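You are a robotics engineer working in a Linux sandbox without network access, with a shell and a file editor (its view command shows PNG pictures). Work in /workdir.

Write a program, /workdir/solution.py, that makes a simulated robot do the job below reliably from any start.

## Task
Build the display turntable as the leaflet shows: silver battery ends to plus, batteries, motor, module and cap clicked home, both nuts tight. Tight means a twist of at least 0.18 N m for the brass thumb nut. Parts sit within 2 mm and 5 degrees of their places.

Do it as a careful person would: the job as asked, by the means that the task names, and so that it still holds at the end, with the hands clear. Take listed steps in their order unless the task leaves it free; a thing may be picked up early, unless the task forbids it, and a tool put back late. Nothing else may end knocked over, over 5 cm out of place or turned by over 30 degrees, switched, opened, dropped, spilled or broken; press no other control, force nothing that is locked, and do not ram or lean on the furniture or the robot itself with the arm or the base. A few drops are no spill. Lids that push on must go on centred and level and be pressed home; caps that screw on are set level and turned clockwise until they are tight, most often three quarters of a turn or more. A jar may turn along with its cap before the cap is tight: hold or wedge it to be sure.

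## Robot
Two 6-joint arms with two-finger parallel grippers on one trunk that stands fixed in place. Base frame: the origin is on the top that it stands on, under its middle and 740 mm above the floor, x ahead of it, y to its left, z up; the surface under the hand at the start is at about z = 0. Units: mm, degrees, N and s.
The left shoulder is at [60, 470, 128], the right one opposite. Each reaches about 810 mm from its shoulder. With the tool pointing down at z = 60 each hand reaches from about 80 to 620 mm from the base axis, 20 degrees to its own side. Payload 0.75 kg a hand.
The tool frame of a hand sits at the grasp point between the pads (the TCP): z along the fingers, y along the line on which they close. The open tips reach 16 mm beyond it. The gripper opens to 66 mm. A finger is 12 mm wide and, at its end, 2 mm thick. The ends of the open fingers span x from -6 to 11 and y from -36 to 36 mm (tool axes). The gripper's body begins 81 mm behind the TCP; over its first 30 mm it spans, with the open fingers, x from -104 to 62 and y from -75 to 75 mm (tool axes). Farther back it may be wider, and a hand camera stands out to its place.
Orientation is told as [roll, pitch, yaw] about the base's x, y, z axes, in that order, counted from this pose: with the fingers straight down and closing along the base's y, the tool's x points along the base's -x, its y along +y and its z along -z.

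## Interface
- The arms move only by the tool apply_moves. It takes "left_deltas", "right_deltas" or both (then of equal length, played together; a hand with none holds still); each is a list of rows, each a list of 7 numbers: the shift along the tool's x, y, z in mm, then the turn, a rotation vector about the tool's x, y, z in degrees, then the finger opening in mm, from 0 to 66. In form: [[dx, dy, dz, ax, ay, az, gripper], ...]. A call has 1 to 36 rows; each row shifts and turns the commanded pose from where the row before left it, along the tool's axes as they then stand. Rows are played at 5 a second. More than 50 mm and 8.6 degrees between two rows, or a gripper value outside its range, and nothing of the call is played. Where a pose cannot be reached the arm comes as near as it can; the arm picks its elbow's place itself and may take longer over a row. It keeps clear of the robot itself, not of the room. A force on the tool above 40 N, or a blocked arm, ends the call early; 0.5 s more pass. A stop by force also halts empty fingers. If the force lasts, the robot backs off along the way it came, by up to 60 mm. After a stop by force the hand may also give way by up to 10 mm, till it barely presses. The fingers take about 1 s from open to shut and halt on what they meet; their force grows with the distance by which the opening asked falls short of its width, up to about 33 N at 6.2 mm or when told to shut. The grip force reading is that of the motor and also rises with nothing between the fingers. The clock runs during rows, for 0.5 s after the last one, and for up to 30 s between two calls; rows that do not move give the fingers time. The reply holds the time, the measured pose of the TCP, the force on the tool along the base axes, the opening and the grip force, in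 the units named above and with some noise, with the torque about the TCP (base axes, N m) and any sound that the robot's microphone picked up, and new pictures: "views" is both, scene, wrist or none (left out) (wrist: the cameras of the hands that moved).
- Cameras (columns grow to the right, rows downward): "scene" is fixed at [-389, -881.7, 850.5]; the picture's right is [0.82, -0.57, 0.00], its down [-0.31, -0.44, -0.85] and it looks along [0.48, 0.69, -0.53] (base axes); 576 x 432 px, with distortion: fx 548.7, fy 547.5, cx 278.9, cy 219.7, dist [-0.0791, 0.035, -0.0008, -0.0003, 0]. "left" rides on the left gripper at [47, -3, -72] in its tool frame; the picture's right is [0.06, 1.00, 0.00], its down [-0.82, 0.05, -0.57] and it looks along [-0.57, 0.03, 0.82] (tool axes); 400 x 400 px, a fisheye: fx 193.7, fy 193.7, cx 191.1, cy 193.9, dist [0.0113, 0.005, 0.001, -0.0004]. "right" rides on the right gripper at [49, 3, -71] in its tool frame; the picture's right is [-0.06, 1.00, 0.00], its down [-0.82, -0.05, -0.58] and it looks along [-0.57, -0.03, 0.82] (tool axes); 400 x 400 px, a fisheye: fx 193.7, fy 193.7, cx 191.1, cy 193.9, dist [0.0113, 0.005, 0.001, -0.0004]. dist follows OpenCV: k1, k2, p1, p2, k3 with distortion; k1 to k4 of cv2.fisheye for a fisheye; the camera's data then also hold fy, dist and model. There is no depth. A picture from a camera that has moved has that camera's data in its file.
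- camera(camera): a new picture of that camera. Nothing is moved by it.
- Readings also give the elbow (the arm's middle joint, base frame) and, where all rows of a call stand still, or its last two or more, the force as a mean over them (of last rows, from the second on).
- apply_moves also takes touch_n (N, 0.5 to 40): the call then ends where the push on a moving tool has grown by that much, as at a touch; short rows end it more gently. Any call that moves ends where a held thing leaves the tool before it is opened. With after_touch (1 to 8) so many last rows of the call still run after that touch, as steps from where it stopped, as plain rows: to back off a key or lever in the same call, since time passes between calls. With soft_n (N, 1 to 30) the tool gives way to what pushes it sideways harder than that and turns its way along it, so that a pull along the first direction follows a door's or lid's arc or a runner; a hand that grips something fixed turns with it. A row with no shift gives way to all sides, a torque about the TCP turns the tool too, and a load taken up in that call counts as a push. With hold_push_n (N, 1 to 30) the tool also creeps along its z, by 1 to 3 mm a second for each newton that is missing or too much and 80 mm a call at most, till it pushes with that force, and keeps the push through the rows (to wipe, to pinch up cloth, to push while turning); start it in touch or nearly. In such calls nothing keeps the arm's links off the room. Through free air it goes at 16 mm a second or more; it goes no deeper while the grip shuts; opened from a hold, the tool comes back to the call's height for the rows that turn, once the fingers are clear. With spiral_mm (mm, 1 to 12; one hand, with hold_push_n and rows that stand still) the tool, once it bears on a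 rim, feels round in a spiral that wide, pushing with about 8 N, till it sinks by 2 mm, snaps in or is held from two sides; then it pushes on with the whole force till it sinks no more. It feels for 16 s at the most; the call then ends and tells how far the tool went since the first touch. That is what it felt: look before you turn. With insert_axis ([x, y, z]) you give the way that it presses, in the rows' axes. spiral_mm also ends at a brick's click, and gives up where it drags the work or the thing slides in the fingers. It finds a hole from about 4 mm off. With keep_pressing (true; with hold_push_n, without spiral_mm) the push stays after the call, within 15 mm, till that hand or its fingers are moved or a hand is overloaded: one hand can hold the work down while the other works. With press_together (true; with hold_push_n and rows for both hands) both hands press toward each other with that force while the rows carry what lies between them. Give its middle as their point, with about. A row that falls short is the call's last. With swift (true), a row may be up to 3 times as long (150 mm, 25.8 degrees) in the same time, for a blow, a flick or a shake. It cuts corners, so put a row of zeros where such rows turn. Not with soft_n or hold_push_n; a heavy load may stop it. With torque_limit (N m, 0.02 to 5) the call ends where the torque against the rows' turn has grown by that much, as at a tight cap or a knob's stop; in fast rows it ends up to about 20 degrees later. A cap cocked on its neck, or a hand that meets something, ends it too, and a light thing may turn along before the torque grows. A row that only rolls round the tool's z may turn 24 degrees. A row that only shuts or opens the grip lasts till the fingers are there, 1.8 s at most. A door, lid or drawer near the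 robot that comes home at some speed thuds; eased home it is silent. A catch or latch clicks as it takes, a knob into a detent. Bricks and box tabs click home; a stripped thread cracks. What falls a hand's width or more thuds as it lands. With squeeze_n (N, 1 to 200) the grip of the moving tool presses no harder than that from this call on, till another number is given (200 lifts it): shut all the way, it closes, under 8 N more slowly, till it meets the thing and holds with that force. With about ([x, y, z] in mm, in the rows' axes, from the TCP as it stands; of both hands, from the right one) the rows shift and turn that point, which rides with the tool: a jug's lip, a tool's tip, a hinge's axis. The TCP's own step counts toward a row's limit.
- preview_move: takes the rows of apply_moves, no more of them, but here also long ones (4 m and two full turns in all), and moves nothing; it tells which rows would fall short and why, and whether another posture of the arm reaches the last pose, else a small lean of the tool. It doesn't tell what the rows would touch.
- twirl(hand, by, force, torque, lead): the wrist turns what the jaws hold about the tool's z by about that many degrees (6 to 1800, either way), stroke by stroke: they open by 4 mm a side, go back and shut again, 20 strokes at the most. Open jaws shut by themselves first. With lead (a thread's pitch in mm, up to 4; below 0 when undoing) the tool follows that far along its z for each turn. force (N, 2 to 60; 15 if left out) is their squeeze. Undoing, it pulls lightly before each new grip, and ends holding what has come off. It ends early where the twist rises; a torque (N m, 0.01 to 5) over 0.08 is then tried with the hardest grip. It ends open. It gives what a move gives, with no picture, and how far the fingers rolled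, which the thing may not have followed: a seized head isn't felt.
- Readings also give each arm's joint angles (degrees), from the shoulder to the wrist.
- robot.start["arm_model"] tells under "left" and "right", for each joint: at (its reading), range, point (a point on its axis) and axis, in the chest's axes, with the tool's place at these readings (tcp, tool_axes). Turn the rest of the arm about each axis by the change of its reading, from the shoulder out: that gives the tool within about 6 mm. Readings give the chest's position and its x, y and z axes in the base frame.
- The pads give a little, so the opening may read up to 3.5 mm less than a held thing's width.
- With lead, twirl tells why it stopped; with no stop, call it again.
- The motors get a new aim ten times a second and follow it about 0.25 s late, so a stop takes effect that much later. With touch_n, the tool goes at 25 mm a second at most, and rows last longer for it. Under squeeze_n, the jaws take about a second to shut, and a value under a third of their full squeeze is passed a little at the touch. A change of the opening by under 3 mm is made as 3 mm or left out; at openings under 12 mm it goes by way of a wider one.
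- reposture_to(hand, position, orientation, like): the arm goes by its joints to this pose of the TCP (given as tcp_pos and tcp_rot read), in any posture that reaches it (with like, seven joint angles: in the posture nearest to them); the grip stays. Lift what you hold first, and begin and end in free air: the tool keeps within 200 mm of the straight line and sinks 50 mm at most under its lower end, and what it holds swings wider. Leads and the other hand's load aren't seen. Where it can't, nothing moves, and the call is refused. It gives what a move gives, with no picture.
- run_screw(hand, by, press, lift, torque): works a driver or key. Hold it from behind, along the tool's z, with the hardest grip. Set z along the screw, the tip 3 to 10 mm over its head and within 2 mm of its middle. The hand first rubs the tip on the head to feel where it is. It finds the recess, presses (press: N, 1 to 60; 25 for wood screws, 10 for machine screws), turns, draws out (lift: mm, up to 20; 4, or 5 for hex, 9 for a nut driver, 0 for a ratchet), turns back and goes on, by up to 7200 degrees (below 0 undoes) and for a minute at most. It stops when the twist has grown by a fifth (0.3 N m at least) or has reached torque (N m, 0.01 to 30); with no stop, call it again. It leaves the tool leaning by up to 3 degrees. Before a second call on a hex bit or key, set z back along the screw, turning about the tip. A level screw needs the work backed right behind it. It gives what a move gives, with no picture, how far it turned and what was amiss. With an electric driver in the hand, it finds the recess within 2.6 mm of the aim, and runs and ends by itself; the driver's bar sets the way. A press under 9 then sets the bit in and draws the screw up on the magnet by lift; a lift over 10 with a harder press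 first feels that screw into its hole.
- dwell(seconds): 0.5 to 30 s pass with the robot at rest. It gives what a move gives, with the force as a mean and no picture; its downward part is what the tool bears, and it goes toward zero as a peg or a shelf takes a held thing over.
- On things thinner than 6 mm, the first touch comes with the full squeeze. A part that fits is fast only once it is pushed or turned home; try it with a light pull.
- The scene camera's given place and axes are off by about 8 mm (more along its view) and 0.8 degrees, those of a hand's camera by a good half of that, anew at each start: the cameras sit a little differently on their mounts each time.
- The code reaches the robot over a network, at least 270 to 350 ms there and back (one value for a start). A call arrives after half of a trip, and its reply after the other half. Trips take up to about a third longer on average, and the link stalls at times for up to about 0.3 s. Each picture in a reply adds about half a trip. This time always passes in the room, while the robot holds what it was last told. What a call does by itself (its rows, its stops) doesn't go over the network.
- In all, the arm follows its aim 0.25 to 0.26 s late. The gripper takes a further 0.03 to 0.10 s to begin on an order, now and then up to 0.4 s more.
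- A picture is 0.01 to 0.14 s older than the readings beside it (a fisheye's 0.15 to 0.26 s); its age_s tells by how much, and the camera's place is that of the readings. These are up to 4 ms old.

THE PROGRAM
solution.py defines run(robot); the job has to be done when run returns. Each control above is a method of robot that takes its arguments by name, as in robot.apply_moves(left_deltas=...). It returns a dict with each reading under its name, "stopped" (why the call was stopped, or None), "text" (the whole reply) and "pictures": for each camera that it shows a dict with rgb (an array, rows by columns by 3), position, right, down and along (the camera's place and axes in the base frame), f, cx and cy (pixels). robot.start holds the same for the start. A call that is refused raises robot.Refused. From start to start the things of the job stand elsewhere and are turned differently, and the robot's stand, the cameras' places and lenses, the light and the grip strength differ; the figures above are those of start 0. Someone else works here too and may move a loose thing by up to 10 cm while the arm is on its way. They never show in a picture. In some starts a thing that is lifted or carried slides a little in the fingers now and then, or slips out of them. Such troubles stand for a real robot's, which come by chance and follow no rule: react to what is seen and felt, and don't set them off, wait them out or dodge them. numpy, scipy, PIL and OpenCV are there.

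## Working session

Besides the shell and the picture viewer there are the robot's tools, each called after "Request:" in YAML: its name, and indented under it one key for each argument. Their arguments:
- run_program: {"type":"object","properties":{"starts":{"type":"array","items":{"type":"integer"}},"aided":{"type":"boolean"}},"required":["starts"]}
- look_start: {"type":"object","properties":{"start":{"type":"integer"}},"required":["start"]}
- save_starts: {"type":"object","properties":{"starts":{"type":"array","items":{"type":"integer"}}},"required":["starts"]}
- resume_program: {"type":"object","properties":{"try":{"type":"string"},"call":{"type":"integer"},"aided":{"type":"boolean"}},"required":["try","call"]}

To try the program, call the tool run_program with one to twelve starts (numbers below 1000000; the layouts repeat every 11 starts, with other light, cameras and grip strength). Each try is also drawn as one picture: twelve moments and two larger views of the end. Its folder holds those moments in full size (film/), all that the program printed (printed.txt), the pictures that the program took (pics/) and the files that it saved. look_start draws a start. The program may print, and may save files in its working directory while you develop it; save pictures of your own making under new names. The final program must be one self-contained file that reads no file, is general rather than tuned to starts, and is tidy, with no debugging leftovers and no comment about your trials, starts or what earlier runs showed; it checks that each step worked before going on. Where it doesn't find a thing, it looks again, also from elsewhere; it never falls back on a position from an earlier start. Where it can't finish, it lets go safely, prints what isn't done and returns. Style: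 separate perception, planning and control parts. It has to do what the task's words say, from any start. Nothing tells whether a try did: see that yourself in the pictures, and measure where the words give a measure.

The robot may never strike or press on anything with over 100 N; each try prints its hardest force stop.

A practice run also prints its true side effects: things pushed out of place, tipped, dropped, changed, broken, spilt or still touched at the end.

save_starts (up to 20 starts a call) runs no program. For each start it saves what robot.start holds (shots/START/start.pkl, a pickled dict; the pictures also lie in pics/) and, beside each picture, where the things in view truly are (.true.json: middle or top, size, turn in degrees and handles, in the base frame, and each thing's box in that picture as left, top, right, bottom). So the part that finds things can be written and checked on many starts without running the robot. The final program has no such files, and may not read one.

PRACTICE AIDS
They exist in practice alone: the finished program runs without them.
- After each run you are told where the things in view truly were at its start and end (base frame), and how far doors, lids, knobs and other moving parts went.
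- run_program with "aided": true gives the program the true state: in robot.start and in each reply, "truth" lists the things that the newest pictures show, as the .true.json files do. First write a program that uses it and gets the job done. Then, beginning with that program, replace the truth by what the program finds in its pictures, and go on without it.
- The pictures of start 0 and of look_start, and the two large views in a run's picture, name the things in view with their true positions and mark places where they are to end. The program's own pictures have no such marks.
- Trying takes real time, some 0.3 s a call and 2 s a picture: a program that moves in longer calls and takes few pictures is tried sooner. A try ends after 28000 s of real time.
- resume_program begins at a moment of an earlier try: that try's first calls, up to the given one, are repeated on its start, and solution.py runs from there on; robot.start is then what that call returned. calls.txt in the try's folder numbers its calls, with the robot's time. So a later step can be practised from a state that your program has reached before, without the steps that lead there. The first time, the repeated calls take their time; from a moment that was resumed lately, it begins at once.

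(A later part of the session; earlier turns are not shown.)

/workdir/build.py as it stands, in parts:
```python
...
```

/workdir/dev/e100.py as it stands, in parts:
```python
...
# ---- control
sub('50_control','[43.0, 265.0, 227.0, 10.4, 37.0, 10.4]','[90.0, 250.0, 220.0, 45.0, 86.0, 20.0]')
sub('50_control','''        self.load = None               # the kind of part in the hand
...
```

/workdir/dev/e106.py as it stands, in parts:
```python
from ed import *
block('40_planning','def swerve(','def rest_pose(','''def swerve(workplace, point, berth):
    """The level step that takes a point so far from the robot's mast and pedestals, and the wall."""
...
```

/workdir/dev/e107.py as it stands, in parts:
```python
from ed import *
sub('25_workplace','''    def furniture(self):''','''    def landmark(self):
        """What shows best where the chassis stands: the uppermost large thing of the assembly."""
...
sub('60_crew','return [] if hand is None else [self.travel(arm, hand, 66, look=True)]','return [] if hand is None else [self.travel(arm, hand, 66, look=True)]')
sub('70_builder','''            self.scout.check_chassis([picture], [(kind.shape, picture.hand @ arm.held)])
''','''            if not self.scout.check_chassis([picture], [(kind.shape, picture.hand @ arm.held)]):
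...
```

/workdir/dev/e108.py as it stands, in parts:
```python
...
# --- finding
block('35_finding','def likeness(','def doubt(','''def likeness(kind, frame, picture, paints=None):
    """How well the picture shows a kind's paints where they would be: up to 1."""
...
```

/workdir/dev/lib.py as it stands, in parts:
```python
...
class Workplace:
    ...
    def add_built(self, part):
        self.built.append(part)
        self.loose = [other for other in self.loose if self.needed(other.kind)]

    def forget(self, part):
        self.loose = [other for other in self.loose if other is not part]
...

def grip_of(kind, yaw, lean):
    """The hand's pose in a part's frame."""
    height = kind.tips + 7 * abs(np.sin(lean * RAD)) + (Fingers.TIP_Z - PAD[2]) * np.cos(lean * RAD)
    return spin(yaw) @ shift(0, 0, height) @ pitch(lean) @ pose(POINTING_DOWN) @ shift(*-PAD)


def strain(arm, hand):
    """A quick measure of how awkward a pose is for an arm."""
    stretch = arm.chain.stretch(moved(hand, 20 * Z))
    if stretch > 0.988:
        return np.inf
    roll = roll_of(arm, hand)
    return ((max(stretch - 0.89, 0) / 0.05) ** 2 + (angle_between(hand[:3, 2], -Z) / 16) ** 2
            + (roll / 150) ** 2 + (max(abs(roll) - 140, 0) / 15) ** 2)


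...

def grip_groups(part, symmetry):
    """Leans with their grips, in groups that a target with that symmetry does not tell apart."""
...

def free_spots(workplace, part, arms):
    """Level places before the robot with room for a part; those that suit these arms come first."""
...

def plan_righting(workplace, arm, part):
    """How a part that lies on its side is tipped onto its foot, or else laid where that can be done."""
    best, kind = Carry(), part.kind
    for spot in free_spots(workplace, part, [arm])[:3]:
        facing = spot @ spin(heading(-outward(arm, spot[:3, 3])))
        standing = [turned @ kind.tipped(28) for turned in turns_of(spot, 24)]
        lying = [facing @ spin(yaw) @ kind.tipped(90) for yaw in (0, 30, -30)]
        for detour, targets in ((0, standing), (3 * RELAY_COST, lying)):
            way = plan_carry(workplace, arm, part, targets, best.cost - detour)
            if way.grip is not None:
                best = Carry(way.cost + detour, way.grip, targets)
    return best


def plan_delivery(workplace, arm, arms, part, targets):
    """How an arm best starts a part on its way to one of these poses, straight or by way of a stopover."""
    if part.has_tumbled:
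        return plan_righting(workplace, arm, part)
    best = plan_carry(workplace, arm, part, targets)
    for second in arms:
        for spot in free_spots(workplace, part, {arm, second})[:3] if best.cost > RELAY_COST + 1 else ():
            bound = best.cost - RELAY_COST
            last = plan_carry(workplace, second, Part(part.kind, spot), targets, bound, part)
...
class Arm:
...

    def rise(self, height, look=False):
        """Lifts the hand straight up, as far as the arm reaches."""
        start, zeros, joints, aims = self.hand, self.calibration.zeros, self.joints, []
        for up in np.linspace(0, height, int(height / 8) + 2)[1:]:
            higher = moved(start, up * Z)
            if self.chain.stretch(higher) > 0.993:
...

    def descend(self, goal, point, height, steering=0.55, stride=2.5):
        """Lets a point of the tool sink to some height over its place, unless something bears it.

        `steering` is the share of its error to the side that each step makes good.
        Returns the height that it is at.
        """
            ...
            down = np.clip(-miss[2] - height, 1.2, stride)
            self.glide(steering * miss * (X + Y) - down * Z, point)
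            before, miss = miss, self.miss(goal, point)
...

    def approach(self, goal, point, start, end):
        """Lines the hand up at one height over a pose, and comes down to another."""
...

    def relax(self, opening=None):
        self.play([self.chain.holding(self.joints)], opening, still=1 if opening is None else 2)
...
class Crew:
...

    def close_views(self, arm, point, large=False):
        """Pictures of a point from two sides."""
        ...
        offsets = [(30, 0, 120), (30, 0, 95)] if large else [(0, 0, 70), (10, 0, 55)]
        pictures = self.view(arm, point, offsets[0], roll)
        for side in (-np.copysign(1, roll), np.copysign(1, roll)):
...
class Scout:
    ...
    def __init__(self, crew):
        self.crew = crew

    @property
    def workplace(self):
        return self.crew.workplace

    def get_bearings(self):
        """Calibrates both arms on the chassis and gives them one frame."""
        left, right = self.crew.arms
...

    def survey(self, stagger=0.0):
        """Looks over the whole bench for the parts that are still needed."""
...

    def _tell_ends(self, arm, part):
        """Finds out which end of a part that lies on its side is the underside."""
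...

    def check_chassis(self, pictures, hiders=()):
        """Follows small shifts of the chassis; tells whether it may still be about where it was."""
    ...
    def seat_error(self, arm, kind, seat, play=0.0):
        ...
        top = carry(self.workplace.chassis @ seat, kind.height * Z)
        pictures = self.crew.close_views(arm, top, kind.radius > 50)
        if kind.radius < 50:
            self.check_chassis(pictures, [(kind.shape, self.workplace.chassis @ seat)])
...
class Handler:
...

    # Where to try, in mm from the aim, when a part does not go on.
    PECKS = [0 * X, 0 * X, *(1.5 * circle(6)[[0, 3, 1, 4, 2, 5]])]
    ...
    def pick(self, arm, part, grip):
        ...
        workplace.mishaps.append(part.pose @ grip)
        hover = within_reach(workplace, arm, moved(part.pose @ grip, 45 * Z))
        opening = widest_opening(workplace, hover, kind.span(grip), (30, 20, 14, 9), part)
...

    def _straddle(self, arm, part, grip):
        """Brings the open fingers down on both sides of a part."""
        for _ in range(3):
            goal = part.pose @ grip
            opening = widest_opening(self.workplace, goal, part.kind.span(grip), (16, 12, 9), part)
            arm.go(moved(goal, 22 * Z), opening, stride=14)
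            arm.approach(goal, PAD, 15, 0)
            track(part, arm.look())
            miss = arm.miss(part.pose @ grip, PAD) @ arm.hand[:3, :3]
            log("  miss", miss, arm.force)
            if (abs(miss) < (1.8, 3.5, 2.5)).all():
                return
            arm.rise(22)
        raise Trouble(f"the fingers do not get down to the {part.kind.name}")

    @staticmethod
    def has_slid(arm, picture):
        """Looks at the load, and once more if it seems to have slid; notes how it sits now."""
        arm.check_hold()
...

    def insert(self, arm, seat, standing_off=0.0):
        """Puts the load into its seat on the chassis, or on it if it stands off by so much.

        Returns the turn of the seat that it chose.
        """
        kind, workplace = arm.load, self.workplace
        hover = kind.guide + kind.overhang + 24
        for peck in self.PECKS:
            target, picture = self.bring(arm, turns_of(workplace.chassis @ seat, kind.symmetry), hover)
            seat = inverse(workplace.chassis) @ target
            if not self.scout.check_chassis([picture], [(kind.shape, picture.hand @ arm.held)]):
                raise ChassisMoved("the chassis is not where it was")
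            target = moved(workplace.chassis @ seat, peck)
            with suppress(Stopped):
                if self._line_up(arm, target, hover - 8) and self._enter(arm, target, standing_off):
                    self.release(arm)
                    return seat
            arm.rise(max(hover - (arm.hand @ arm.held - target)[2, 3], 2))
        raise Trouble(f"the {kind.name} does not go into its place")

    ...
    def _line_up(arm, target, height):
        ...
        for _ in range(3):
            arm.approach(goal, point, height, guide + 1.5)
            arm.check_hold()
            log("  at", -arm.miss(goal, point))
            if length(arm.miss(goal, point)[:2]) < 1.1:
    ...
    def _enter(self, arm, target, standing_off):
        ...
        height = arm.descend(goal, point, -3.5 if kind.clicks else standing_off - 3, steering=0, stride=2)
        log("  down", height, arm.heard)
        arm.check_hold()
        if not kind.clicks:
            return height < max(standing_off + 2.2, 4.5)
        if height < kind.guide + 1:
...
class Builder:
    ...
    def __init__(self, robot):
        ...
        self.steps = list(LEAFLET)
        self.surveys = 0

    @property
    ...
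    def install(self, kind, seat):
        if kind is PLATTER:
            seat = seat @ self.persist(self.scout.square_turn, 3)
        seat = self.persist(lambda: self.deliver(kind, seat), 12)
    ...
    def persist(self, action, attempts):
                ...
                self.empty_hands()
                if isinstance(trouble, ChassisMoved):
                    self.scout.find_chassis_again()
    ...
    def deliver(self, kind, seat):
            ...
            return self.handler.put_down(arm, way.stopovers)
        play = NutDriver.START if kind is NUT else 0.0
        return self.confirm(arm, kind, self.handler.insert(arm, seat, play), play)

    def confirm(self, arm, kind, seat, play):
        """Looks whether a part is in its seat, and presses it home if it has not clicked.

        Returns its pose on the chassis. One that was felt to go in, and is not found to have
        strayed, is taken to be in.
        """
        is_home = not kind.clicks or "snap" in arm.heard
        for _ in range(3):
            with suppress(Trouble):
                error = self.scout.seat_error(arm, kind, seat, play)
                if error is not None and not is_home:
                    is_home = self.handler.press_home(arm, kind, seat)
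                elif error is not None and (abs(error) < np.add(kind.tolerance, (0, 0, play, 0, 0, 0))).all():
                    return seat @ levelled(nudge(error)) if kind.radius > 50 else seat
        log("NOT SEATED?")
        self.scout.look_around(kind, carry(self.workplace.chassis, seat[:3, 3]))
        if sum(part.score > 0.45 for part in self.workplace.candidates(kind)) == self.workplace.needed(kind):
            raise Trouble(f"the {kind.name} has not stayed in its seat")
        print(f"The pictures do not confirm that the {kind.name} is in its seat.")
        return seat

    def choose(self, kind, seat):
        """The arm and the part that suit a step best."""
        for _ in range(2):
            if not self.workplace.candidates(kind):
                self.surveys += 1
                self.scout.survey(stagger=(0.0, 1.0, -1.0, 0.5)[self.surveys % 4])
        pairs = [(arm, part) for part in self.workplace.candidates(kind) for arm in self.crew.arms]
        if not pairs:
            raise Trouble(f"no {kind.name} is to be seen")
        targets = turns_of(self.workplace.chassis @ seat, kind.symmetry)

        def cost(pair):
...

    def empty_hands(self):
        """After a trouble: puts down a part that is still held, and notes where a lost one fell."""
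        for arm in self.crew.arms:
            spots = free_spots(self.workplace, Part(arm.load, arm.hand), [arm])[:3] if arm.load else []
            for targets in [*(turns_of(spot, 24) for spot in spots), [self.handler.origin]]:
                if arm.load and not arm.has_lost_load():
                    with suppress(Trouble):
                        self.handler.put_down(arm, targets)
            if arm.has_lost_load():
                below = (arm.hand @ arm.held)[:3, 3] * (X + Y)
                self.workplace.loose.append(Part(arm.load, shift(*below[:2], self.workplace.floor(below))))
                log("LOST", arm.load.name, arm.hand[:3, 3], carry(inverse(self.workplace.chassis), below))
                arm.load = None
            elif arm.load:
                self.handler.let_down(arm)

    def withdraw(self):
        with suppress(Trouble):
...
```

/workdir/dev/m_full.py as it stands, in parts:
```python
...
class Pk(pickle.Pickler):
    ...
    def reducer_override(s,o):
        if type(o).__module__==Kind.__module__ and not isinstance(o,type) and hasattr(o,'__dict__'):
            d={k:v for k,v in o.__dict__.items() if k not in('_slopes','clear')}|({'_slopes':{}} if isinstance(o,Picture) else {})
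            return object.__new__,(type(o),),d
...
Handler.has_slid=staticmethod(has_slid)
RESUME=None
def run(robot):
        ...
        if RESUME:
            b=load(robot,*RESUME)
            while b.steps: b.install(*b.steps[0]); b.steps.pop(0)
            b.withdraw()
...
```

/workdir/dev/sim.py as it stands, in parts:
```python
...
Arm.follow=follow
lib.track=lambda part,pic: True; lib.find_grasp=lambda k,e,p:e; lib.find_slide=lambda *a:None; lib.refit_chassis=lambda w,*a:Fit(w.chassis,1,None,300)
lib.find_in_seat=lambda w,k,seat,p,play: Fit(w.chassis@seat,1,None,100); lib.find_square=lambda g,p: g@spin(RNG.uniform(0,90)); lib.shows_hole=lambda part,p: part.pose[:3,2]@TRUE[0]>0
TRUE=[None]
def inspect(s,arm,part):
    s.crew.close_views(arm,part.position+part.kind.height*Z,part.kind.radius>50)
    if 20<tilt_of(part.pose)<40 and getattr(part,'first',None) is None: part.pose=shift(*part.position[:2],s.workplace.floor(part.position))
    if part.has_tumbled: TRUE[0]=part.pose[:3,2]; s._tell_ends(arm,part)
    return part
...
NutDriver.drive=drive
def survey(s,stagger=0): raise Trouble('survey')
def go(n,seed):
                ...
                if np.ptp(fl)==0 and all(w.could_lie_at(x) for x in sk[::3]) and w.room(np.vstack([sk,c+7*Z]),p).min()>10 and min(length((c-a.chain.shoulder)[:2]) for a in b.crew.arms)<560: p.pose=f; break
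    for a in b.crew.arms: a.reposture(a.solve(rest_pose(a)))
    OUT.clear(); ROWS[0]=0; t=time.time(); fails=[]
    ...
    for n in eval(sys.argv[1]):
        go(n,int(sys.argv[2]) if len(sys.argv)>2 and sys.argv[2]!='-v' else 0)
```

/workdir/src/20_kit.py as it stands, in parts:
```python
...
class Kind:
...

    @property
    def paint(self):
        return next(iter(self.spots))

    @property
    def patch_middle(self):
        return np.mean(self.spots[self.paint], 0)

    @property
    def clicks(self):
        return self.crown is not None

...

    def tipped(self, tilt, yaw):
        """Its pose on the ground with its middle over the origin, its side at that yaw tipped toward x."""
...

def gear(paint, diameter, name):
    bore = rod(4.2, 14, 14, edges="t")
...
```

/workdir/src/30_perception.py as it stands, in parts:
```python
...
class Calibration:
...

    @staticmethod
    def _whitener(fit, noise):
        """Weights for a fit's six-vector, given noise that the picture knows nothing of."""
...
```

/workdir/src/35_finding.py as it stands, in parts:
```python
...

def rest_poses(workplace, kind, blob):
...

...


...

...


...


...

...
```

View /workdir/pics/a.png

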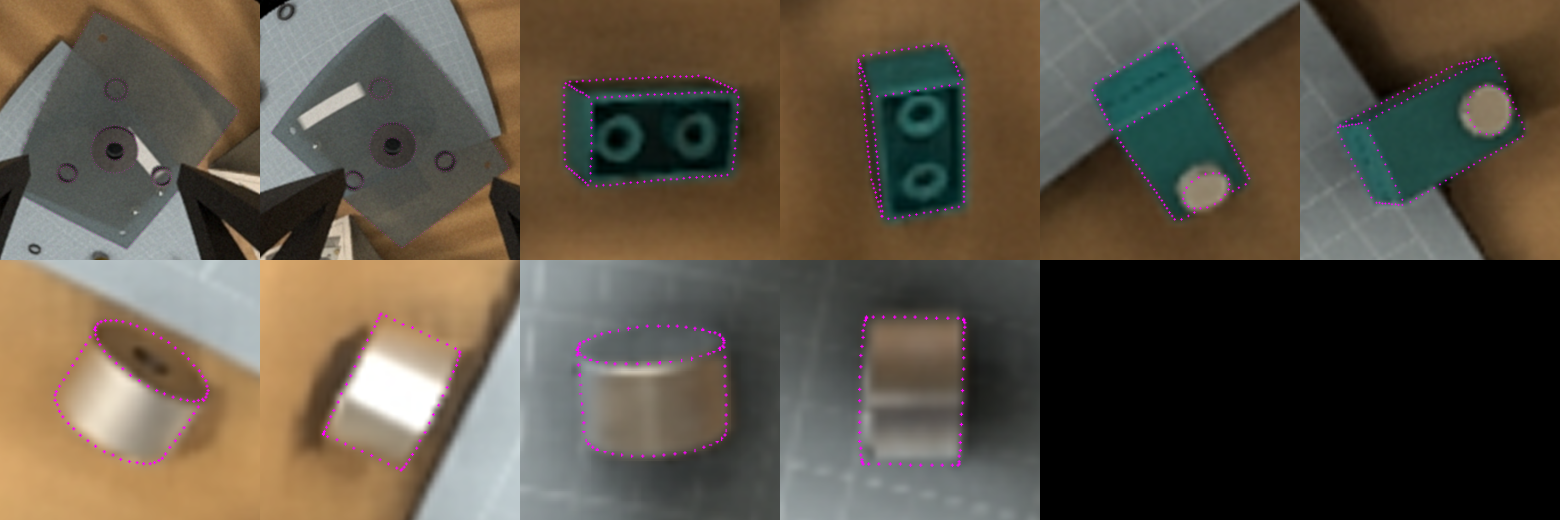

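```bash
cd /workdir/dev; cat > e109.py <<'EOF'
from ed import *
sub('35_finding','''    parts, spread = [], doubt(kind, 5, 5, 9, 12)
    for point, views in patches[:3]:
''','''    parts, spread = [], doubt(kind, 5, 5, 9, 12)
    for point, views in patches[:3] or ([] if spot is None else [(spot, pictures)]):
''')
# --- planning
block('40_planning','def grip_of(','def strain(','''def grip_of(kind, yaw, lean):
    """The hand's pose in a part's frame."""
    height = kind.tips + 7 * abs(np.sin(lean * RAD)) + (Fingers.TIP_Z - PAD[2]) * np.cos(lean * RAD)
    height += (0.4 * kind.height - height) * ramp(abs(lean), 100, 130)
    return spin(yaw) @ shift(0, 0, height) @ pitch(lean) @ pose(POINTING_DOWN) @ shift(*-PAD)


def way_out(part, grip):
    """The way up along the faces by which a part is gripped, for each mm of height."""
    normal = part.pose[:3, :3] @ part.kind.face(grip[:3, 1])
    return (Z - normal[2] * normal) / (1 - normal[2] ** 2)


''')
block('40_planning','def grip_groups(','def free_spots(','''def grip_groups(kind, symmetry):
    """Leans with their grips, in groups that a target with that symmetry does not tell apart."""
    yaws = np.arange(kind.grip_turns) * 360 / kind.grip_turns
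    count = len(yaws) if kind.length else len(yaws) // symmetry
    return [(lean, [grip_of(kind, yaw, lean) for yaw in yaws[first::count]])
            for lean in LEANS for first in range(count)]


def plan_carry(workplace, arm, part, targets, bound=np.inf, but=None, groups=None):
    """The grip with which an arm best takes a part to one of these poses."""
    kind, best, but = part.kind, Carry(bound), but or part
    options = []
    for lean, grips in groups or grip_groups(kind, len(targets)):
        takes, puts = [part.pose @ grip for grip in grips], [target @ grips[0] for target in targets]
        width, putting = kind.span(grips[0]), min(strain(arm, hand) for hand in puts)
        for skewed in (False, True) if len(grips) == 1 and not groups else (False,):
            hands = [takes[0] @ skew for skew in SKEWS] if skewed else takes
            oddness = (lean / 20) ** 2 + 2 * (width > kind.width) + 4 * skewed
            options.append((oddness + putting + min(strain(arm, hand) for hand in hands), oddness, width, hands, puts))
    for least, oddness, width, takes, puts in sorted(options, key=lambda option: option[0]):
        if least >= best.cost:
            break
        taking, hand = easiest(workplace, arm, takes, width + 9, but)
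        if taking < best.cost:
            cost = oddness + taking + easiest(workplace, arm, puts, width + 6, but)[0]
            if cost < best.cost:
                best = Carry(cost, inverse(part.pose) @ hand)
    return best if best.grip is not None else Carry()


''')
block('40_planning','def plan_righting(','def plan_delivery(','''def plan_righting(workplace, arm, part):
    """How a part that has tumbled is tipped onto its foot, or else laid where that can be done."""
    best, kind, spots = Carry(), part.kind, free_spots(workplace, part, [arm])[:3]
    for yaw in np.arange(kind.grip_turns) * 360 / kind.grip_turns:
        x_up, y_up, z_up = (part.pose @ spin(yaw))[2, :3]
        if abs(y_up) > 0.3 or x_up > 0.3:
            continue
        tilt = heading((z_up, -x_up)) % 360
        groups = [(lean / 2, [grip_of(kind, yaw + side, wrap(sign * (lean - tilt)))])
                  for lean in LEANS for side, sign in ((0, 1), (180, -1))]
        for spot in spots:
            facing = spot @ spin(heading(-outward(arm, spot[:3, 3])))
            standing = [turned @ kind.tipped(26, yaw) for turned in turns_of(spot, 24)]
            lying = [facing @ spin(aside) @ kind.tipped(90, yaw) for aside in (0, 30, -30)]
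            for detour, targets in ((0, standing), (3 * RELAY_COST, lying)):
                way = plan_carry(workplace, arm, part, targets, best.cost - detour, groups=groups)
                if way.grip is not None:
                    best = Carry(way.cost + detour, way.grip, targets)
    return best


''')
# --- control
block('50_control','    def rise(self','        start, zeros','''    def rise(self, height, look=False, way=Z):
        """Lifts the hand in a straight line, as far as the arm reaches."""
''')
sub('50_control','higher = moved(start, up * Z)','higher = moved(start, up * way)')
sub('50_control','def descend(self, goal, point, height, steering=0.55, stride=2.5):','def descend(self, goal, point, height, steering=0.55, stride=2.5, way=Z):')
sub('50_control','''        `steering` is the share of its error to the side that each step makes good.
''','''        `steering` is the share of its error beside that way up that each step makes good.
''')
sub('50_control','self.glide(steering * miss * (X + Y) - down * Z, point)','self.glide(steering * (miss - miss[2] * way) - down * way, point)')
block('50_control','    def approach(','    def relax(','''    def approach(self, goal, point, start, end, way=Z):
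        """Lines the hand up at one height over a pose, and comes down to another."""
        self.heard = ""
        self.align(moved(goal, start * way), point)
        return self.descend(goal, point, end, way=way)

''')
# --- crew
block('60_crew','    def close_views(','        pictures = self.view(arm, point, offsets[0], roll)','''    def close_views(self, arm, point, distance):
        """Pictures of a point from two sides, with the hand about so far from it."""
        roll = np.clip(roll_of(arm, arm.hand), -90, 90)
        offsets = [(30, 0, distance), (0, 0, distance - 15)] if distance > 100 else [(0, 0, distance), (10, 0, distance - 15)]
''')
block('60_crew','    def survey(','    def _tell_ends(','''    def survey(self):
        """Looks over the whole bench for the parts that are still needed; returns the pictures."""
        stagger = next(self.staggers)
        points, pictures = survey_points(self.workplace, stagger), []
        for arm in self.crew.arms:
            share = [point for point in points if self.crew.nearest(point) is arm]
            for point in share[::1 if arm.side == "left" else -1]:
                pictures += self.crew.view(arm, point, (20, 0, 155), 60 * stagger)
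        self.workplace.loose = []
        self.workplace.note(take_stock(self.workplace, pictures, [kind for kind, _ in LEAFLET]))
        log("SURVEY", len(pictures), [(p.kind.name, p.position.round().tolist(), round(p.score, 2)) for p in self.workplace.loose])
        return pictures

    def hunt(self, kind):
        """Searches the whole bench for a kind of part, however it lies."""
        pictures = self.survey()
        if not self.workplace.candidates(kind):
            self.workplace.note(find_strays(self.workplace, kind, pictures))

    def look_around(self, kind, point):
        """Searches the surroundings of a point for a kind of part, however it lies."""
        arm, pictures = self.crew.nearest(point), []
        for roll in (-110, 0, 110):
            pictures += self.crew.view(arm, point, (-10, 0, 125), roll)
        self.workplace.note(take_stock(self.workplace, pictures, [kind]))
        if sum(part.score > 0.45 for part in self.workplace.candidates(kind)) < self.workplace.needed(kind):
            self.workplace.note(find_strays(self.workplace, kind, pictures, point))

    def inspect(self, arm, part):
        """Takes a close look at a part and its neighbours; returns the part as it is now."""
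        workplace, kind, spot = self.workplace, part.kind, part.middle
        pictures = self.crew.close_views(arm, part.position + kind.height * Z, kind.viewing_distance)
        kinds = {other.kind for other in workplace.loose if length(other.middle - spot) < 220}
        found = take_stock(workplace, pictures, kinds, spot)
        log("  inspect", arm.side, [(p.kind.name, p.position.round(1).tolist(), round(tilt_of(p.pose)), round(p.score, 2)) for p in found])

        def is_it(other):
            return other.kind is kind and length((other.middle - spot)[:2]) < 30

        workplace.forget(part)
        workplace.note([other for other in found if not is_it(other)])
        same = list(filter(is_it, found))
        score = max((other.score for other in same), default=0)
        if score < 0.55 and not (same and kind is BALL):
            same += [stray for stray in find_strays(workplace, kind, pictures, spot) if stray.score > score + 0.06]
        best = max(same, key=lambda other: other.score, default=None)
        if best:
            workplace.note([best])
        elif not any(other.kind is kind or other.overlaps(part) for other in found) and part.score > 0.45:
            self.look_around(kind, spot)
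        if not best or not is_it(best):
            raise Trouble(f"the {kind.name} is not where it was seen")
        if kind is PLATTER:
            best.pose = best.pose @ square_turn(SQUARE_HOLE, best.pose, pictures)
        if kind is CAP and best.has_tumbled:
            self._tell_ends(arm, best, pictures)
        return best

''')
block('60_crew','    def _tell_ends(','    def check_chassis(','''    def _tell_ends(self, arm, part, pictures):
        """Finds out which end of a part that has tumbled is the underside."""
        reverse, away = shift(0, 0, part.kind.height) @ pose(turn(X * 180)), outward(arm, part.position)
        if tilt_of(part.pose) < 115:
            part.pose = part.pose @ reverse if part.pose[:3, 2] @ away < 0 else part.pose
            pictures = self.crew.view(arm, part.position, (-25, 0, 35), wrap(heading(part.pose[:3, 2]) - heading(away)))
        if not any(shows_hole(part, picture) for picture in pictures):
            part.pose = part.pose @ reverse

''')
sub('60_crew','''        self.crew = crew

    @property
    def workplace(self):
        return self.crew.workplace

    def get_bearings''','''        self.crew = crew
        self.staggers = itertools.cycle((0.0, 1.0, -1.0, 0.5))

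    @property
    def workplace(self):
        return self.crew.workplace

    def get_bearings''')
sub('60_crew','pictures = self.crew.close_views(arm, top, kind.radius > 50)\n        if kind.radius < 50:','pictures = self.crew.close_views(arm, top, kind.viewing_distance)\n        if not kind.is_large:')
block('60_crew','    def square_turn(',None,'''    def shaft_turn(self):
        """How the square that takes the platter is turned on the chassis."""
        gear = next(part for part in self.workplace.built if part.kind is RED)
        top = carry(gear.pose, 48 * Z)
        pictures = self.crew.close_views(self.crew.nearest(top), top, 32)
        self.check_chassis(pictures)
        square = gear.pose @ square_turn(SQUARE_SHAFT, gear.pose, pictures)
        return spin(heading((inverse(self.workplace.chassis) @ square)[:3, 0]))
''')
sub('35_finding','def find_stray(workplace, kind, pictures, spot=None):\n    """A part that has fallen over or onto something, or None. This search is slow."""','def find_strays(workplace, kind, pictures, spot=None):\n    """A list with a part that has fallen over or onto something, or an empty one. This search is slow."""')
sub('35_finding','''    return max((part for part in parts if part.score > 0.4), key=lambda part: part.score, default=None)
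''','''    return sorted((part for part in parts if part.score > 0.4), key=lambda part: part.score)[-1:]
''')
sub('20_kit','''    @property
    def height(self):
''','''    @property
    def is_large(self):
        return self.radius > 50

    @property
    def viewing_distance(self):
        return 120 if self.is_large else 70

    @property
    def height(self):
''')
# --- builder
block('70_builder','    # Where to try','    PUSHING','''    # Where to try, from the aim, when a part does not go on; how to turn one with a square hole.
    PECKS = [shift(*step) for step in (0 * X, 0 * X, *(1.5 * circle(6)[[0, 3, 1, 4, 2, 5]]))]
    TWISTS = [spin(angle) for angle in (0, 0, 13, -13, 26, -26, 39, -39)]
''')
sub('70_builder','moved(part.pose @ grip, 45 * Z))','moved(part.pose @ grip, 45 * way_out(part, grip)))')
block('70_builder','    def _straddle(','    @staticmethod\n    def has_slid','''    def _straddle(self, arm, part, grip):
        """Brings the open fingers down on both sides of a part."""
        for _ in range(3):
            goal, way = part.pose @ grip, way_out(part, grip)
            opening = widest_opening(self.workplace, goal, part.kind.span(grip), (16, 12, 9), part)
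            arm.go(moved(goal, 22 * way), opening, stride=14)
            arm.approach(goal, PAD, 15, 0, way)
            is_there = track(part, arm.look(), between_fingers=True)
            miss = arm.miss(part.pose @ grip, PAD) @ arm.hand[:3, :3]
            log("  miss", miss, arm.force)
            if is_there and (abs(miss) < (1.8, 3.5, 2.5)).all():
                return
            arm.rise(22, way=way)
            if not is_there:
                raise Trouble(f"the {part.kind.name} has moved")
        raise Trouble(f"the fingers do not get down to the {part.kind.name}")

''')
block('70_builder','    def insert(','    @staticmethod\n    def _line_up','''    def insert(self, arm, seat, standing_off=0.0):
        """Puts the load into its seat on the chassis, or on it if it stands off by so much."""
        kind, workplace = arm.load, self.workplace
        hover = kind.guide + kind.overhang + 24
        for peck in self.TWISTS if kind is PLATTER else self.PECKS:
            target, picture = self.bring(arm, turns_of(workplace.chassis @ seat @ peck, kind.symmetry), hover)
            tried = inverse(workplace.chassis) @ target
            if kind is not PLATE and not self.scout.check_chassis([picture], [(kind.shape, picture.hand @ arm.held)]):
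                raise Misfit("the chassis is not where it was")
            target, is_in = workplace.chassis @ tried, False
            with suppress(Stopped):
                is_in = self._line_up(arm, target, hover - 8) and self._enter(arm, target, standing_off)
            if is_in or arm.has_lost_load():
                self.release(arm)
                return is_in
            arm.rise(max(hover - (arm.hand @ arm.held - target)[2, 3], 2))
        raise Misfit(f"the {kind.name} does not go into its place")

''')
sub('70_builder','''            arm.approach(goal, point, height, guide + 1.5)
            arm.check_hold()
''','''            arm.approach(goal, point, height, guide + 1.5)
''')
sub('70_builder','''        log("  down", height, arm.heard)
        arm.check_hold()
''','''        log("  down", height, arm.heard)
        if arm.has_lost_load():
            return False
''')
sub('70_builder','''        """Puts the load into its seat on the chassis, or on it if it stands off by so much."""
''','''        """Puts the load into its seat on the chassis, or on it if it stands off by so much.

        Tells whether it was felt to go in; else it has slipped from the fingers over its seat.
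        """
''')
sub('70_builder','''        self.surveys = 0
''','')
sub('70_builder','self.persist(self.scout.square_turn, 3)','self.persist(self.scout.shaft_turn, 3)')
sub('70_builder','isinstance(trouble, ChassisMoved)','isinstance(trouble, Misfit)')
block('70_builder','        play = NutDriver.START','        pairs = [','''        play = NutDriver.START if kind is NUT else 0.0
        return self.confirm(arm, kind, seat, play, self.handler.insert(arm, seat, play))

    def confirm(self, arm, kind, seat, play, went_in):
        """Looks whether a part is in its seat, and presses it home if it has not clicked.

        Returns its pose on the chassis. One that was felt to go in, and is not found to have
        strayed, is taken to be in.
        """
        has_clicked = kind.clicks and "snap" in arm.heard
        is_home = has_clicked or not kind.clicks
        for _ in range(3):
            with suppress(Trouble):
                error = self.scout.seat_error(arm, kind, seat, play)
                if error is not None and not is_home:
                    is_home = self.handler.press_home(arm, kind, seat)
                elif error is not None and (abs(error) < kind.tolerance).all():
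                    return seat @ levelled(nudge(error)) if kind.is_large else seat
        log("NOT SEATED?")
        if not has_clicked:
            place = self.workplace.chassis @ seat
            self.scout.look_around(kind, place[:3, 3])
            parts = [part for part in self.workplace.candidates(kind) if part.score > 0.45]
            seated = [part for part in parts if sits_at(part, place)]
            if not seated and (not went_in or len(parts) == self.workplace.needed(kind)):
                raise Trouble(f"the {kind.name} has not stayed in its seat")
        print(f"The pictures do not confirm that the {kind.name} is in its seat.")
        return seat

    def choose(self, kind, seat):
        """The arm and the part that suit a step best."""
        for _ in range(2):
            if not self.workplace.candidates(kind):
                self.scout.hunt(kind)
''')
sub('35_finding','''def track(part, picture):
    """Brings a part's pose up to date; tells whether the picture shows it about where it was."""
''','''def track(part, picture, between_fingers=False):
    """Brings a part's pose up to date; tells whether the picture shows it about where it was.

    Between the fingers it may be too dark or hidden for that, and a faint sign of it will do.
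    """
''')
sub('35_finding','''        part.pose = fit.pose
    return found
''','''        part.pose = fit.pose
    return found or (between_fingers and (fit.score > 0.2 or fit.points < 25))
''')
sub('25_workplace' if False else '20_kit','''def gear(paint''','''def gear(paint''')
EOF
python3 e109.py; cd ..; grep -n "class Part" -B2 -A26 src/*.py | head -50; grep -n "radius > 50\|radius < 50" src/*.py
```

```text
src/25_workplace.py-10-
src/25_workplace.py-11-@dataclass(eq=False)
src/25_workplace.py:12:class Part:
src/25_workplace.py-13-    kind: Kind
src/25_workplace.py-14-    pose: np.ndarray
src/25_workplace.py-15-    score: float = 1.0
src/25_workplace.py-16-
src/25_workplace.py-17-    @property
src/25_workplace.py-18-    def position(self):
src/25_workplace.py-19-        return self.pose[:3, 3]
src/25_workplace.py-20-
src/25_workplace.py-21-    @property
src/25_workplace.py-22-    def middle(self):
src/25_workplace.py-23-        return carry(self.pose, self.kind.patch_middle)
src/25_workplace.py-24-
src/25_workplace.py-25-    @property
src/25_workplace.py-26-    def has_tumbled(self):
src/25_workplace.py-27-        return tilt_of(self.pose) > 65
src/25_workplace.py-28-
src/25_workplace.py-29-    def overlaps(self, other):
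src/25_workplace.py-30-        return length((self.middle - other.middle)[:2]) < max(self.kind.patch, other.kind.patch, 9) + 3
src/25_workplace.py-31-
src/25_workplace.py-32-
src/25_workplace.py-33-class Workplace:
src/25_workplace.py-34-    """Where everything is, as last seen."""
src/25_workplace.py-35-
src/25_workplace.py-36-    def __init__(self, chassis):
src/25_workplace.py-37-        self.chassis = self.mat = chassis
src/25_workplace.py-38-        self.loose, self.built = [], []
src/20_kit.py:105:        return self.radius > 50
```

```bash
cd /workdir/dev; cat > e110.py <<'EOF'
from ed import *
block('20_kit','''    @property
    def tolerance(self):''','''    @property
    def radius(self):''','')
sub('20_kit','''    def tipped(self, tilt, yaw):''','''    def tolerates(self, error):
        """Whether it counts as seated if pictures show it off its seat by that six-vector."""
        across, along, angle = {"ball": (5, 5, 180), "nut": (3.5, 10, 15)}.get(self.name, (2.5, 3, 6))
        turned = tilt_of(nudge(error)) if self.is_round else length(error[3:])
        return abs(error[:2]).max() < across and abs(error[2]) < along and turned < angle

    def tipped(self, tilt, yaw):''')
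sub('70_builder','(abs(error) < kind.tolerance).all()','kind.tolerates(error)')
sub('70_builder','sits_at(part, place)','kind.tolerates(gap(place, part.pose))')
sub('25_workplace','''        self.loose = [other for other in self.loose if self.needed(other.kind)]
''','''        self.loose = [other for other in self.loose
                      if self.needed(other.kind) and length(other.position - part.position) > 10]
''')
sub('35_finding','''def rest_poses(''','''def unrolled(kind, rotation):
    """A battery's roll about its own axis means nothing, so its y is taken to be level."""
    axis = rotation[:, 0]
    return turn(Z * heading(axis)) @ turn(Y * (angle_between(axis, Z) - 90)) if kind is BATTERY else rotation


def rest_poses(''')
sub('35_finding','''        lowest = (kind.shape.skin @ rotation[2]).min() if rotation[2, 2] < 1 else 0
''','''        rotation = unrolled(kind, rotation)
        lowest = (kind.shape.skin @ rotation[2]).min() if rotation[2, 2] < 0.9999 else 0
''')
sub('35_finding','yield turn(Z * way) @ turn(Y * tilt) @ turn(Z * yaw)','yield unrolled(kind, turn(Z * way) @ turn(Y * tilt) @ turn(Z * yaw))')
block('70_builder','    def empty_hands(','    def withdraw(','''    def empty_hands(self):
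        """After a trouble: puts down a part that is still held, and looks where a lost one fell."""
        for arm in self.crew.arms:
            spots = free_spots(self.workplace, Part(arm.load, arm.hand), [arm])[:3] if arm.load else []
            for targets in [*(turns_of(spot, 24) for spot in spots), [self.handler.origin]]:
                if arm.load and not arm.has_lost_load():
                    with suppress(Trouble):
                        self.handler.put_down(arm, targets)
            if arm.has_lost_load():
                kind, below = arm.load, (arm.hand @ arm.held)[:3, 3] * (X + Y)
                log("LOST", arm.load.name, arm.hand[:3, 3], carry(inverse(self.workplace.chassis), below))
                arm.load = None
                self.scout.look_around(kind, below + BOARD_TOP * Z)
            elif arm.load:
                self.handler.let_down(arm)

''')
EOF
python3 e110.py; cd ..; python3 build.py dev/m_full.py; cd dev
python3 - <<'EOF'
import re
s=open('sim.py').read()
s=s.replace("lib.track=lambda part,pic: True","lib.track=lambda part,pic,**k: True").replace("lib.find_square=lambda g,p: g@spin(RNG.uniform(0,90))","lib.square_turn=lambda s,g,p: spin(RNG.uniform(0,90))")
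s=s.replace("part.kind.radius>50)","part.kind.viewing_distance)").replace("if part.has_tumbled: TRUE[0]=part.pose[:3,2]; s._tell_ends(arm,part)","if part.has_tumbled and part.kind is CAP: TRUE[0]=part.pose[:3,2]; s._tell_ends(arm,part,[None])").replace("def survey(s,stagger=0)","def survey(s)")
s=s.replace("    for a in b.crew.arms: a.reposture","""    if '-t' in sys.argv:
        for p in w.loose:
            if p.kind in (MODULE,NUT,CAP,MOTOR) and tilt_of(p.pose)<5:
                p.pose=shift(*p.position[:2],w.floor(p.position))@spin(RNG.uniform(0,360))@p.kind.tipped(RNG.choice([90,180] if p.kind is not MOTOR else [90]),RNG.choice([0,90]) if p.kind is MODULE else 0)
    for a in b.crew.arms: a.reposture""").replace("sys.argv[2]!='-v'","sys.argv[2][0]!='-'")
open('sim.py','w').write(s)
EOF
cat simall.sh; (timeout 550 python3 sim.py [0,2,4] > a.out 2>&1 &); timeout 550 python3 sim.py [1,3] -t > b.out 2>&1; sleep 5; cat a.out b.out | cut -c1-600
```

```text
#!/bin/bash
export OMP_NUM_THREADS=1 OPENBLAS_NUM_THREADS=1
timeout 560 python3 sim.py "range(0,11,2)" $1 > s0.txt 2>&1 &
timeout 560 python3 sim.py "range(1,11,2)" $1 > s1.txt 2>&1; wait; cat s0.txt s1.txt | grep -av '^ *$' | cut -c1-330
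0 0 24s rows 6707 battery:l19/27w50->[115. 180.] module:l5/7 blue gear:r4/14 red gear:r5/0->[199. -45.] platter:r6/21 cap:r16/97->[189.  -8.] cap:r9/61->[196. -45.]
2 0 16s rows 5564 nut:r7/21 nut:l11/36
4 0 16s rows 5434 battery:l6/13 module:l7/17
1 0 125s rows 8563 battery:l10/0w50->[163.  30.] battery:l8/0->[163.  30.] module:linf 
  !TROUBLE no way to grip the module is free
  FAIL module [array([241.,  20.,  27.])] no way to grip the module is free
   motor:l9/62->[182.  15.] blue gear:l5/14 red gear:r5/0->[175.  15.] nut:l36/125->[177.  24.] 
  !  tight travel 93 [251. 143.  60.] [173.  21.  48.] 198 16 17
   nut:r35/125->[177. -39.] nut:r9/61->[244. -30.] nut:l10/61->[172.  30.] platter:r6/0->[127. -75.] cap:r9/62->[244. -30.]
3 0 28s rows 7251 battery:l9/7->[127. 135.] battery:l5/13 module:l9/62->[123. 120.] motor:l9/62->[182.   0.] nut:l9/62->[184.   0.] nut:l14/83->[184.  45.] ball:l5/14 cap:r9/62->[ 136. -105.]
```

```bash
cd /workdir/dev; cat > e111.py <<'EOF'
from ed import *
sub('40_planning','''            lying = [facing @ spin(aside) @ kind.tipped(90, yaw) for aside in (0, 30, -30)]
            for detour, targets in ((0, standing), (3 * RELAY_COST, lying)):
''','''            lying, inverted = ([facing @ spin(aside) @ kind.tipped(angle, yaw) for aside in (0, 30, -30)]
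                               for angle in (90, 180))
            for detour, targets in ((0, standing), (3 * RELAY_COST, lying), (10 * RELAY_COST, inverted)):
''')
sub('40_planning','''            continue
        tilt =''','''            continue
        tilt =''')
EOF
python3 e111.py; cd ..; python3 build.py dev/m_full.py; cd dev; export OMP_NUM_THREADS=1 OPENBLAS_NUM_THREADS=1; (timeout 570 python3 sim.py [4,5,6,7] -t > a.out 2>&1 &); timeout 570 python3 sim.py [1,8,9,10] -t > b.out 2>&1; sleep 20; cat a.out b.out | cut -c1-600
```

```text
4 0 115s rows 9208 battery:l6/13 module:l7/17 motor:l9/62->[122. 165.] nut:l41/125->[116. 129.] nut:l9/61->[124. 165.] nut:r50/180->[187. -60.] nut:r50/179->[187. -60.] nut:r50/179->[199. -90.] 
  FAIL nut [array([199., -90.,  23.])] a part does not get nearer to its seat
   cap:r9/62->[196. -90.]
5 0 28s rows 6934 battery:l7/18 module:l9/62->[183.   0.] motor:l9/54->[170.  30.] nut:l9/62->[184.   0.] nut:l36/125->[177.  24.] nut:l10/61->[172.  30.]
1 0 65s rows 11160 battery:l10/0w50->[163.  30.] battery:l8/0->[163.  30.] module:l50/180->[187.  15.] module:l50/179->[139. 105.] module:l50/179->[187.  15.] 
  FAIL module [array([187.,  15.,  17.])] a part does not get nearer to its seat
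   motor:l9/62->[182.  15.] blue gear:l5/14 red gear:r5/0->[175.  15.] nut:l36/125->[177.  24.] 
  !  tight travel 93 [251. 143.  60.] [173.  21.  48.] 198 16 17
   nut:r35/125->[177. -39.] nut:r9/61->[244. -30.] nut:l10/61->[172.  30.] platter:r6/0->[127. -75.] cap:r9/62->[244. -30.]
8 0 80s rows 10056 battery:l8/14 module:l11/76->[147.  90.] motor:l9/69->[170.  45.] blue gear:r5/0->[175. -30.] red gear:r5/0->[175. -30.] nut:l50/180->[175.  30.] nut:l9/62->[160. 105.] nut:l50/179->[187.  -0.] nut:l50/179->[175.  30.] 
  FAIL nut [array([175.,  30.,  13.])] a part does not get nearer to its seat
   ball:l9/21 
  !  tight travel 79 [348. -72.  75.] [362. 111. 161.] 271 17 23
   cap:r9/62->[244. -30.]
9 0 81s rows 9461 module:l16/31->[139. 105.] motor:l10/62->[134. 105.] blue gear:l5/14 red gear:r6/7->[175. -30.] nut:l7/20 nut:r50/180->[175. -30.] nut:r50/179->[175. -30.] nut:r50/179->[187.   0.] nut:l50/179->[175.  30.] nut:l50/179->[187.  -0.] 
  FAIL nut [array([175.,  30.,  13.])] a part does not get nearer to its seat
   platter:r6/0->[127. -75.] cap:r9/62->[244. -30.]
10 0 25s rows 6744 motor:l9/62->[134. 105.] nut:r9/62->[ 136. -105.] nut:l13/83->[184.  45.] 
  !  tight travel 90 [173.  27.  72.] [182.  50.  57.] 46 20 28
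   ball:l4/14 ball:l5/14 cap:r9/61->[ 136. -105.]
```

```bash
cd /workdir/dev; cat > e112.py <<'EOF'
from ed import *
sub('40_planning','''                               for angle in (90, 180))''','''                               for angle in (np.clip(tilt, 90, 102), 180))''')
EOF
python3 e112.py; cd ..; python3 build.py dev/m_full.py; cd dev; sed -i 's/^    if part.has_tumbled and part.kind is CAP/    if 97<tilt_of(part.pose)<106 and part.score==1: part.pose=moved(pose(turn_between(part.pose[:3,2],part.pose[:3,2]*(X+Y))@part.pose[:3,:3],part.position),-0.5*Z)\n&/' sim.py; export OMP_NUM_THREADS=1 OPENBLAS_NUM_THREADS=1; (timeout 570 python3 sim.py [4,6,7] -t > a.out 2>&1 &); timeout 570 python3 sim.py [1,8,9] -t > b.out 2>&1; sleep 20; cat a.out b.out | cut -c1-600
```

```text
4 0 77s rows 7405 battery:l6/13 module:l7/17 motor:l9/62->[122. 165.] nut:l29/135->[116. 129.] nut:l9/62->[124. 165.] nut:r36/125->[189.   6.] 
  !  tight travel 79 [177.  -9.  91.] [181. -15.  71.] 984 17 19
   nut:l12/69->[184.  45.] 
  !  tight travel 94 [180.  -2.  93.] [176. -15.  80.] 346 11 10
  !  tight travel 97 [188. -14.  73.] [185.  49.  60.] 187 19 18
   cap:r9/62->[196. -90.]
6 0 266s rows 11920 battery:l8/18 module:l11/62w32->[423.  90.] motor:l9/61->[182.  75.] nut:r9/62->[ 136. -105.] nut:l50/180->[199. 105.] nut:l50/179->[199. 105.] 
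  FAIL nut [array([199., 105.,  23.])] a part does not get nearer to its seat
   ball:l7/21 cap:r50/180->[ 139. -105.] cap:r50/179->[ 139. -105.] 
  FAIL cap [array([ 139., -105.,   13.])] a part does not get nearer to its seat
  
7 0 72s rows 8531 module:l11/53w32->[171.  30.] motor:l10/62->[182.   0.] blue gear:r5/0->[175.  15.] red gear:r5/0->[175.  15.] nut:l36/125->[177.  24.] nut:l10/61->[172.  30.] nut:r36/125->[177. -24.] 
  !  tight travel 99 [270. -48.  61.] [173. -21.  48.] 955 22 28
   nut:r9/61->[244. -30.] platter:r6/0->[127. -75.] cap:r11/69->[184.   0.]
1 0 73s rows 9094 battery:l10/0w50->[163.  30.] battery:l8/0->[163.  30.] module:l28/135->[141.  97.] module:l9/62->[135. 105.] motor:l9/62->[182.  15.] blue gear:l5/14 red gear:r5/0->[175.  15.] nut:l29/135->[177.  24.] 
  !  tight travel 95 [252. 142.  62.] [173.  21.  49.] 191 14 14
   nut:r29/135->[177. -39.] nut:r9/62->[244. -30.] nut:l10/62->[172.  30.] platter:r6/0->[127. -75.] cap:r9/62->[244. -30.]
8 0 66s rows 7928 battery:l8/14 module:l11/76->[147.  90.] motor:l9/69->[170.  45.] blue gear:r5/0->[175. -30.] red gear:r5/0->[175. -30.] nut:l30/135->[177.  24.] nut:l9/62->[148.  90.] nut:l10/62->[172.  30.] ball:l9/21 
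  !  tight travel 79 [348. -72.  75.] [362. 111. 161.] 271 17 23
   cap:r9/62->[244. -30.]
9 0 63s rows 7570 module:l16/31->[139. 105.] motor:l10/62->[134. 105.] blue gear:l5/14 red gear:r6/7->[175. -30.] nut:l7/20 nut:r29/135->[177. -24.] 
  !  tight travel 92 [308. -24.  64.] [173. -21.  49.] 961 18 20
   nut:r9/62->[244. -30.] platter:r6/0->[127. -75.] cap:r9/62->[244. -30.]
```

```bash
cd /workdir; python3 --version; python3 - <<'EOF'
s=open('dev/m_full.py').read()
s=s.replace("""            b=load(robot,*RESUME)
            while b.steps: b""","""            b=load(robot,*RESUME); b.scout.staggers=itertools.cycle((1.0,-1.0,0.5,0.0))
            for a in b.crew.arms: a._take(robot.start); a._forget_aim(); a.opening=float(np.clip(a.width,0,66))
            while len(b.steps)>16-UNTIL: b""").replace("RESUME=None","RESUME=None; UNTIL=16")
s=s.replace("if k not in('_slopes','clear')","if k not in('_slopes','clear','staggers')")
open('dev/m_full.py','w').write(s)
EOF
cat > dev/res.sh <<'EOF'
#!/bin/bash
# res.sh RUN STEP UNTIL : builds solution.py for resume_program
cd /workdir; sed "s/^RESUME=None; UNTIL=16/RESUME=('$1',$2); UNTIL=$3/" dev/m_full.py > dev/m_res.py; python3 build.py dev/m_res.py
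EOF
chmod +x dev/res.sh; dev/res.sh 036_start26 2 3; sed -n '174,180p' runs/036_start26/calls.txt | cut -c1-150; cat dev/rec.py | head -40
```

```text
Python 3.13.15
174 378.1 s apply_moves
175 380.0 s apply_moves
176 381.2 s apply_moves
177 383.0 s apply_moves
178 383.3 s preview_move
179 383.6 s preview_move
180 383.9 s preview_move
import pickle, time
class Rec:
    """Logs every call and reply of a try."""
    def __init__(s, robot):
        s._r=robot; s.start=robot.start; s.Refused=robot.Refused
        s._f=open('log.pkl','wb'); s.n=0; s.t0=time.time(); s._put('start',{},robot.start)
    def _put(s,name,k,r):
        pickle.dump(dict(name=name,args=k,reply=r,n=s.n,wall=time.time()-s.t0),s._f); s._f.flush()
    def __getattr__(s,name):
        def call(**k):
            s.n+=1
            r=getattr(s._r,name)(**k); s._put(name,k,r); return r
        return call
    def note(s,tag,**k): s._put('note:'+tag,k,None)
def read(run):
    import glob
    p=glob.glob(f'/workdir/runs/{run}*/log.pkl')[0]
    out=[]
    with open(p,'rb') as f:
        while True:
            try: out.append(pickle.load(f))
            except (EOFError,pickle.UnpicklingError): return out
```

Request:
resume_program:
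  try: "036_start26"
  call: 177
  aided: true

```text
start 26: the program ran to its end; ended at 1216 s after 940 calls; force stops 0; side effects: none; picture: runs/037_start26/film.png
truly, at the start (base frame, mm): white gear middle [349.0, -186.0, 17.0], turned -80.0 degrees; yellow gear middle [168.0, -155.0, 17.0], turned -155.0 degrees; blue gear middle [226.0, -228.0, 17.0], turned -72.0 degrees; red drive gear middle [317.0, -301.0, 39.0], turned 100.0 degrees; clear top plate middle [373.0, 335.0, 18.0], turned -90.0 degrees; steel ball middle [267.0, 452.0, 17.0], turned -16.0 degrees; steel ball middle [163.0, 95.0, 17.0], turned 37.0 degrees; steel ball middle [239.0, 294.0, 17.0], turned -116.0 degrees; black platter middle [451.0, -330.0, 19.0], turned 169.0 degrees; green battery middle [164.0, 203.0, 17.0], turned 8.0 degrees; green battery middle [134.0, 153.0, 7.0], turned -92.0 degrees; brass thumb nut middle [242.0, 185.0, 17.0], turned -114.0 degrees; brass thumb nut middle [187.0, -8.0, 17.0], turned -135.0 degrees; round motor middle [188.0, 346.0, 22.0], turned 131.0 degrees; speed module middle [212.0, 467.0, 16.0], turned 78.0 degrees; silver centre cap middle [450.0, -198.0, 17.0], turned -35.0 degrees
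truly, at the end (base frame, mm): white gear middle [349.0, -186.0, 17.0], turned -80.0 degrees; yellow gear middle [168.0, -155.0, 17.0], turned -155.0 degrees; blue gear middle [226.0, -228.0, 17.0], turned -72.0 degrees; red drive gear middle [317.0, -301.0, 39.0], turned 100.0 degrees; clear top plate middle [373.0, 335.0, 18.0], turned -90.0 degrees; steel ball middle [267.0, 452.0, 17.0], turned -16.0 degrees; steel ball middle [163.0, 95.0, 17.0], turned 37.0 degrees; steel ball middle [239.0, 294.0, 17.0], turned -116.0 degrees; black platter middle [451.0, -330.0, 19.0], turned 169.0 degrees; green battery middle [293.0, 121.0, 32.0], turned -90.0 degrees; green battery middle [331.0, 121.0, 31.0], turned -90.0 degrees; brass thumb nut middle [242.0, 185.0, 17.0], turned -114.0 degrees; brass thumb nut middle [187.0, -8.0, 17.0], turned -134.0 degrees; round motor middle [188.0, 346.0, 22.0], turned 131.0 degrees; speed module middle [209.0, 468.0, 16.0], turned -90.0 degrees; silver centre cap middle [450.0, -198.0, 17.0], turned -35.0 degrees
Trying again: no way to grip the module is free.
Trying again: no way to grip the module is free.
Trying again: no way to grip the module is free.
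Trying again: no way to grip the module is free.
Trying again: the module is not where it was seen.
Trying again: the module is not where it was seen.
Trying again: the module is not where it was seen.
Trying again: no way to grip the module is free.
Trying again: no way to grip the module is free.
Trying again: no way to grip the module is free.
>CAP_S or TR[0]>CAP_T: raise RuntimeError('DEV CAP')
                                             ^^^^^^^^^^^^^^^^^^^^^^^^^^^^^
RuntimeError: DEV CAP
```

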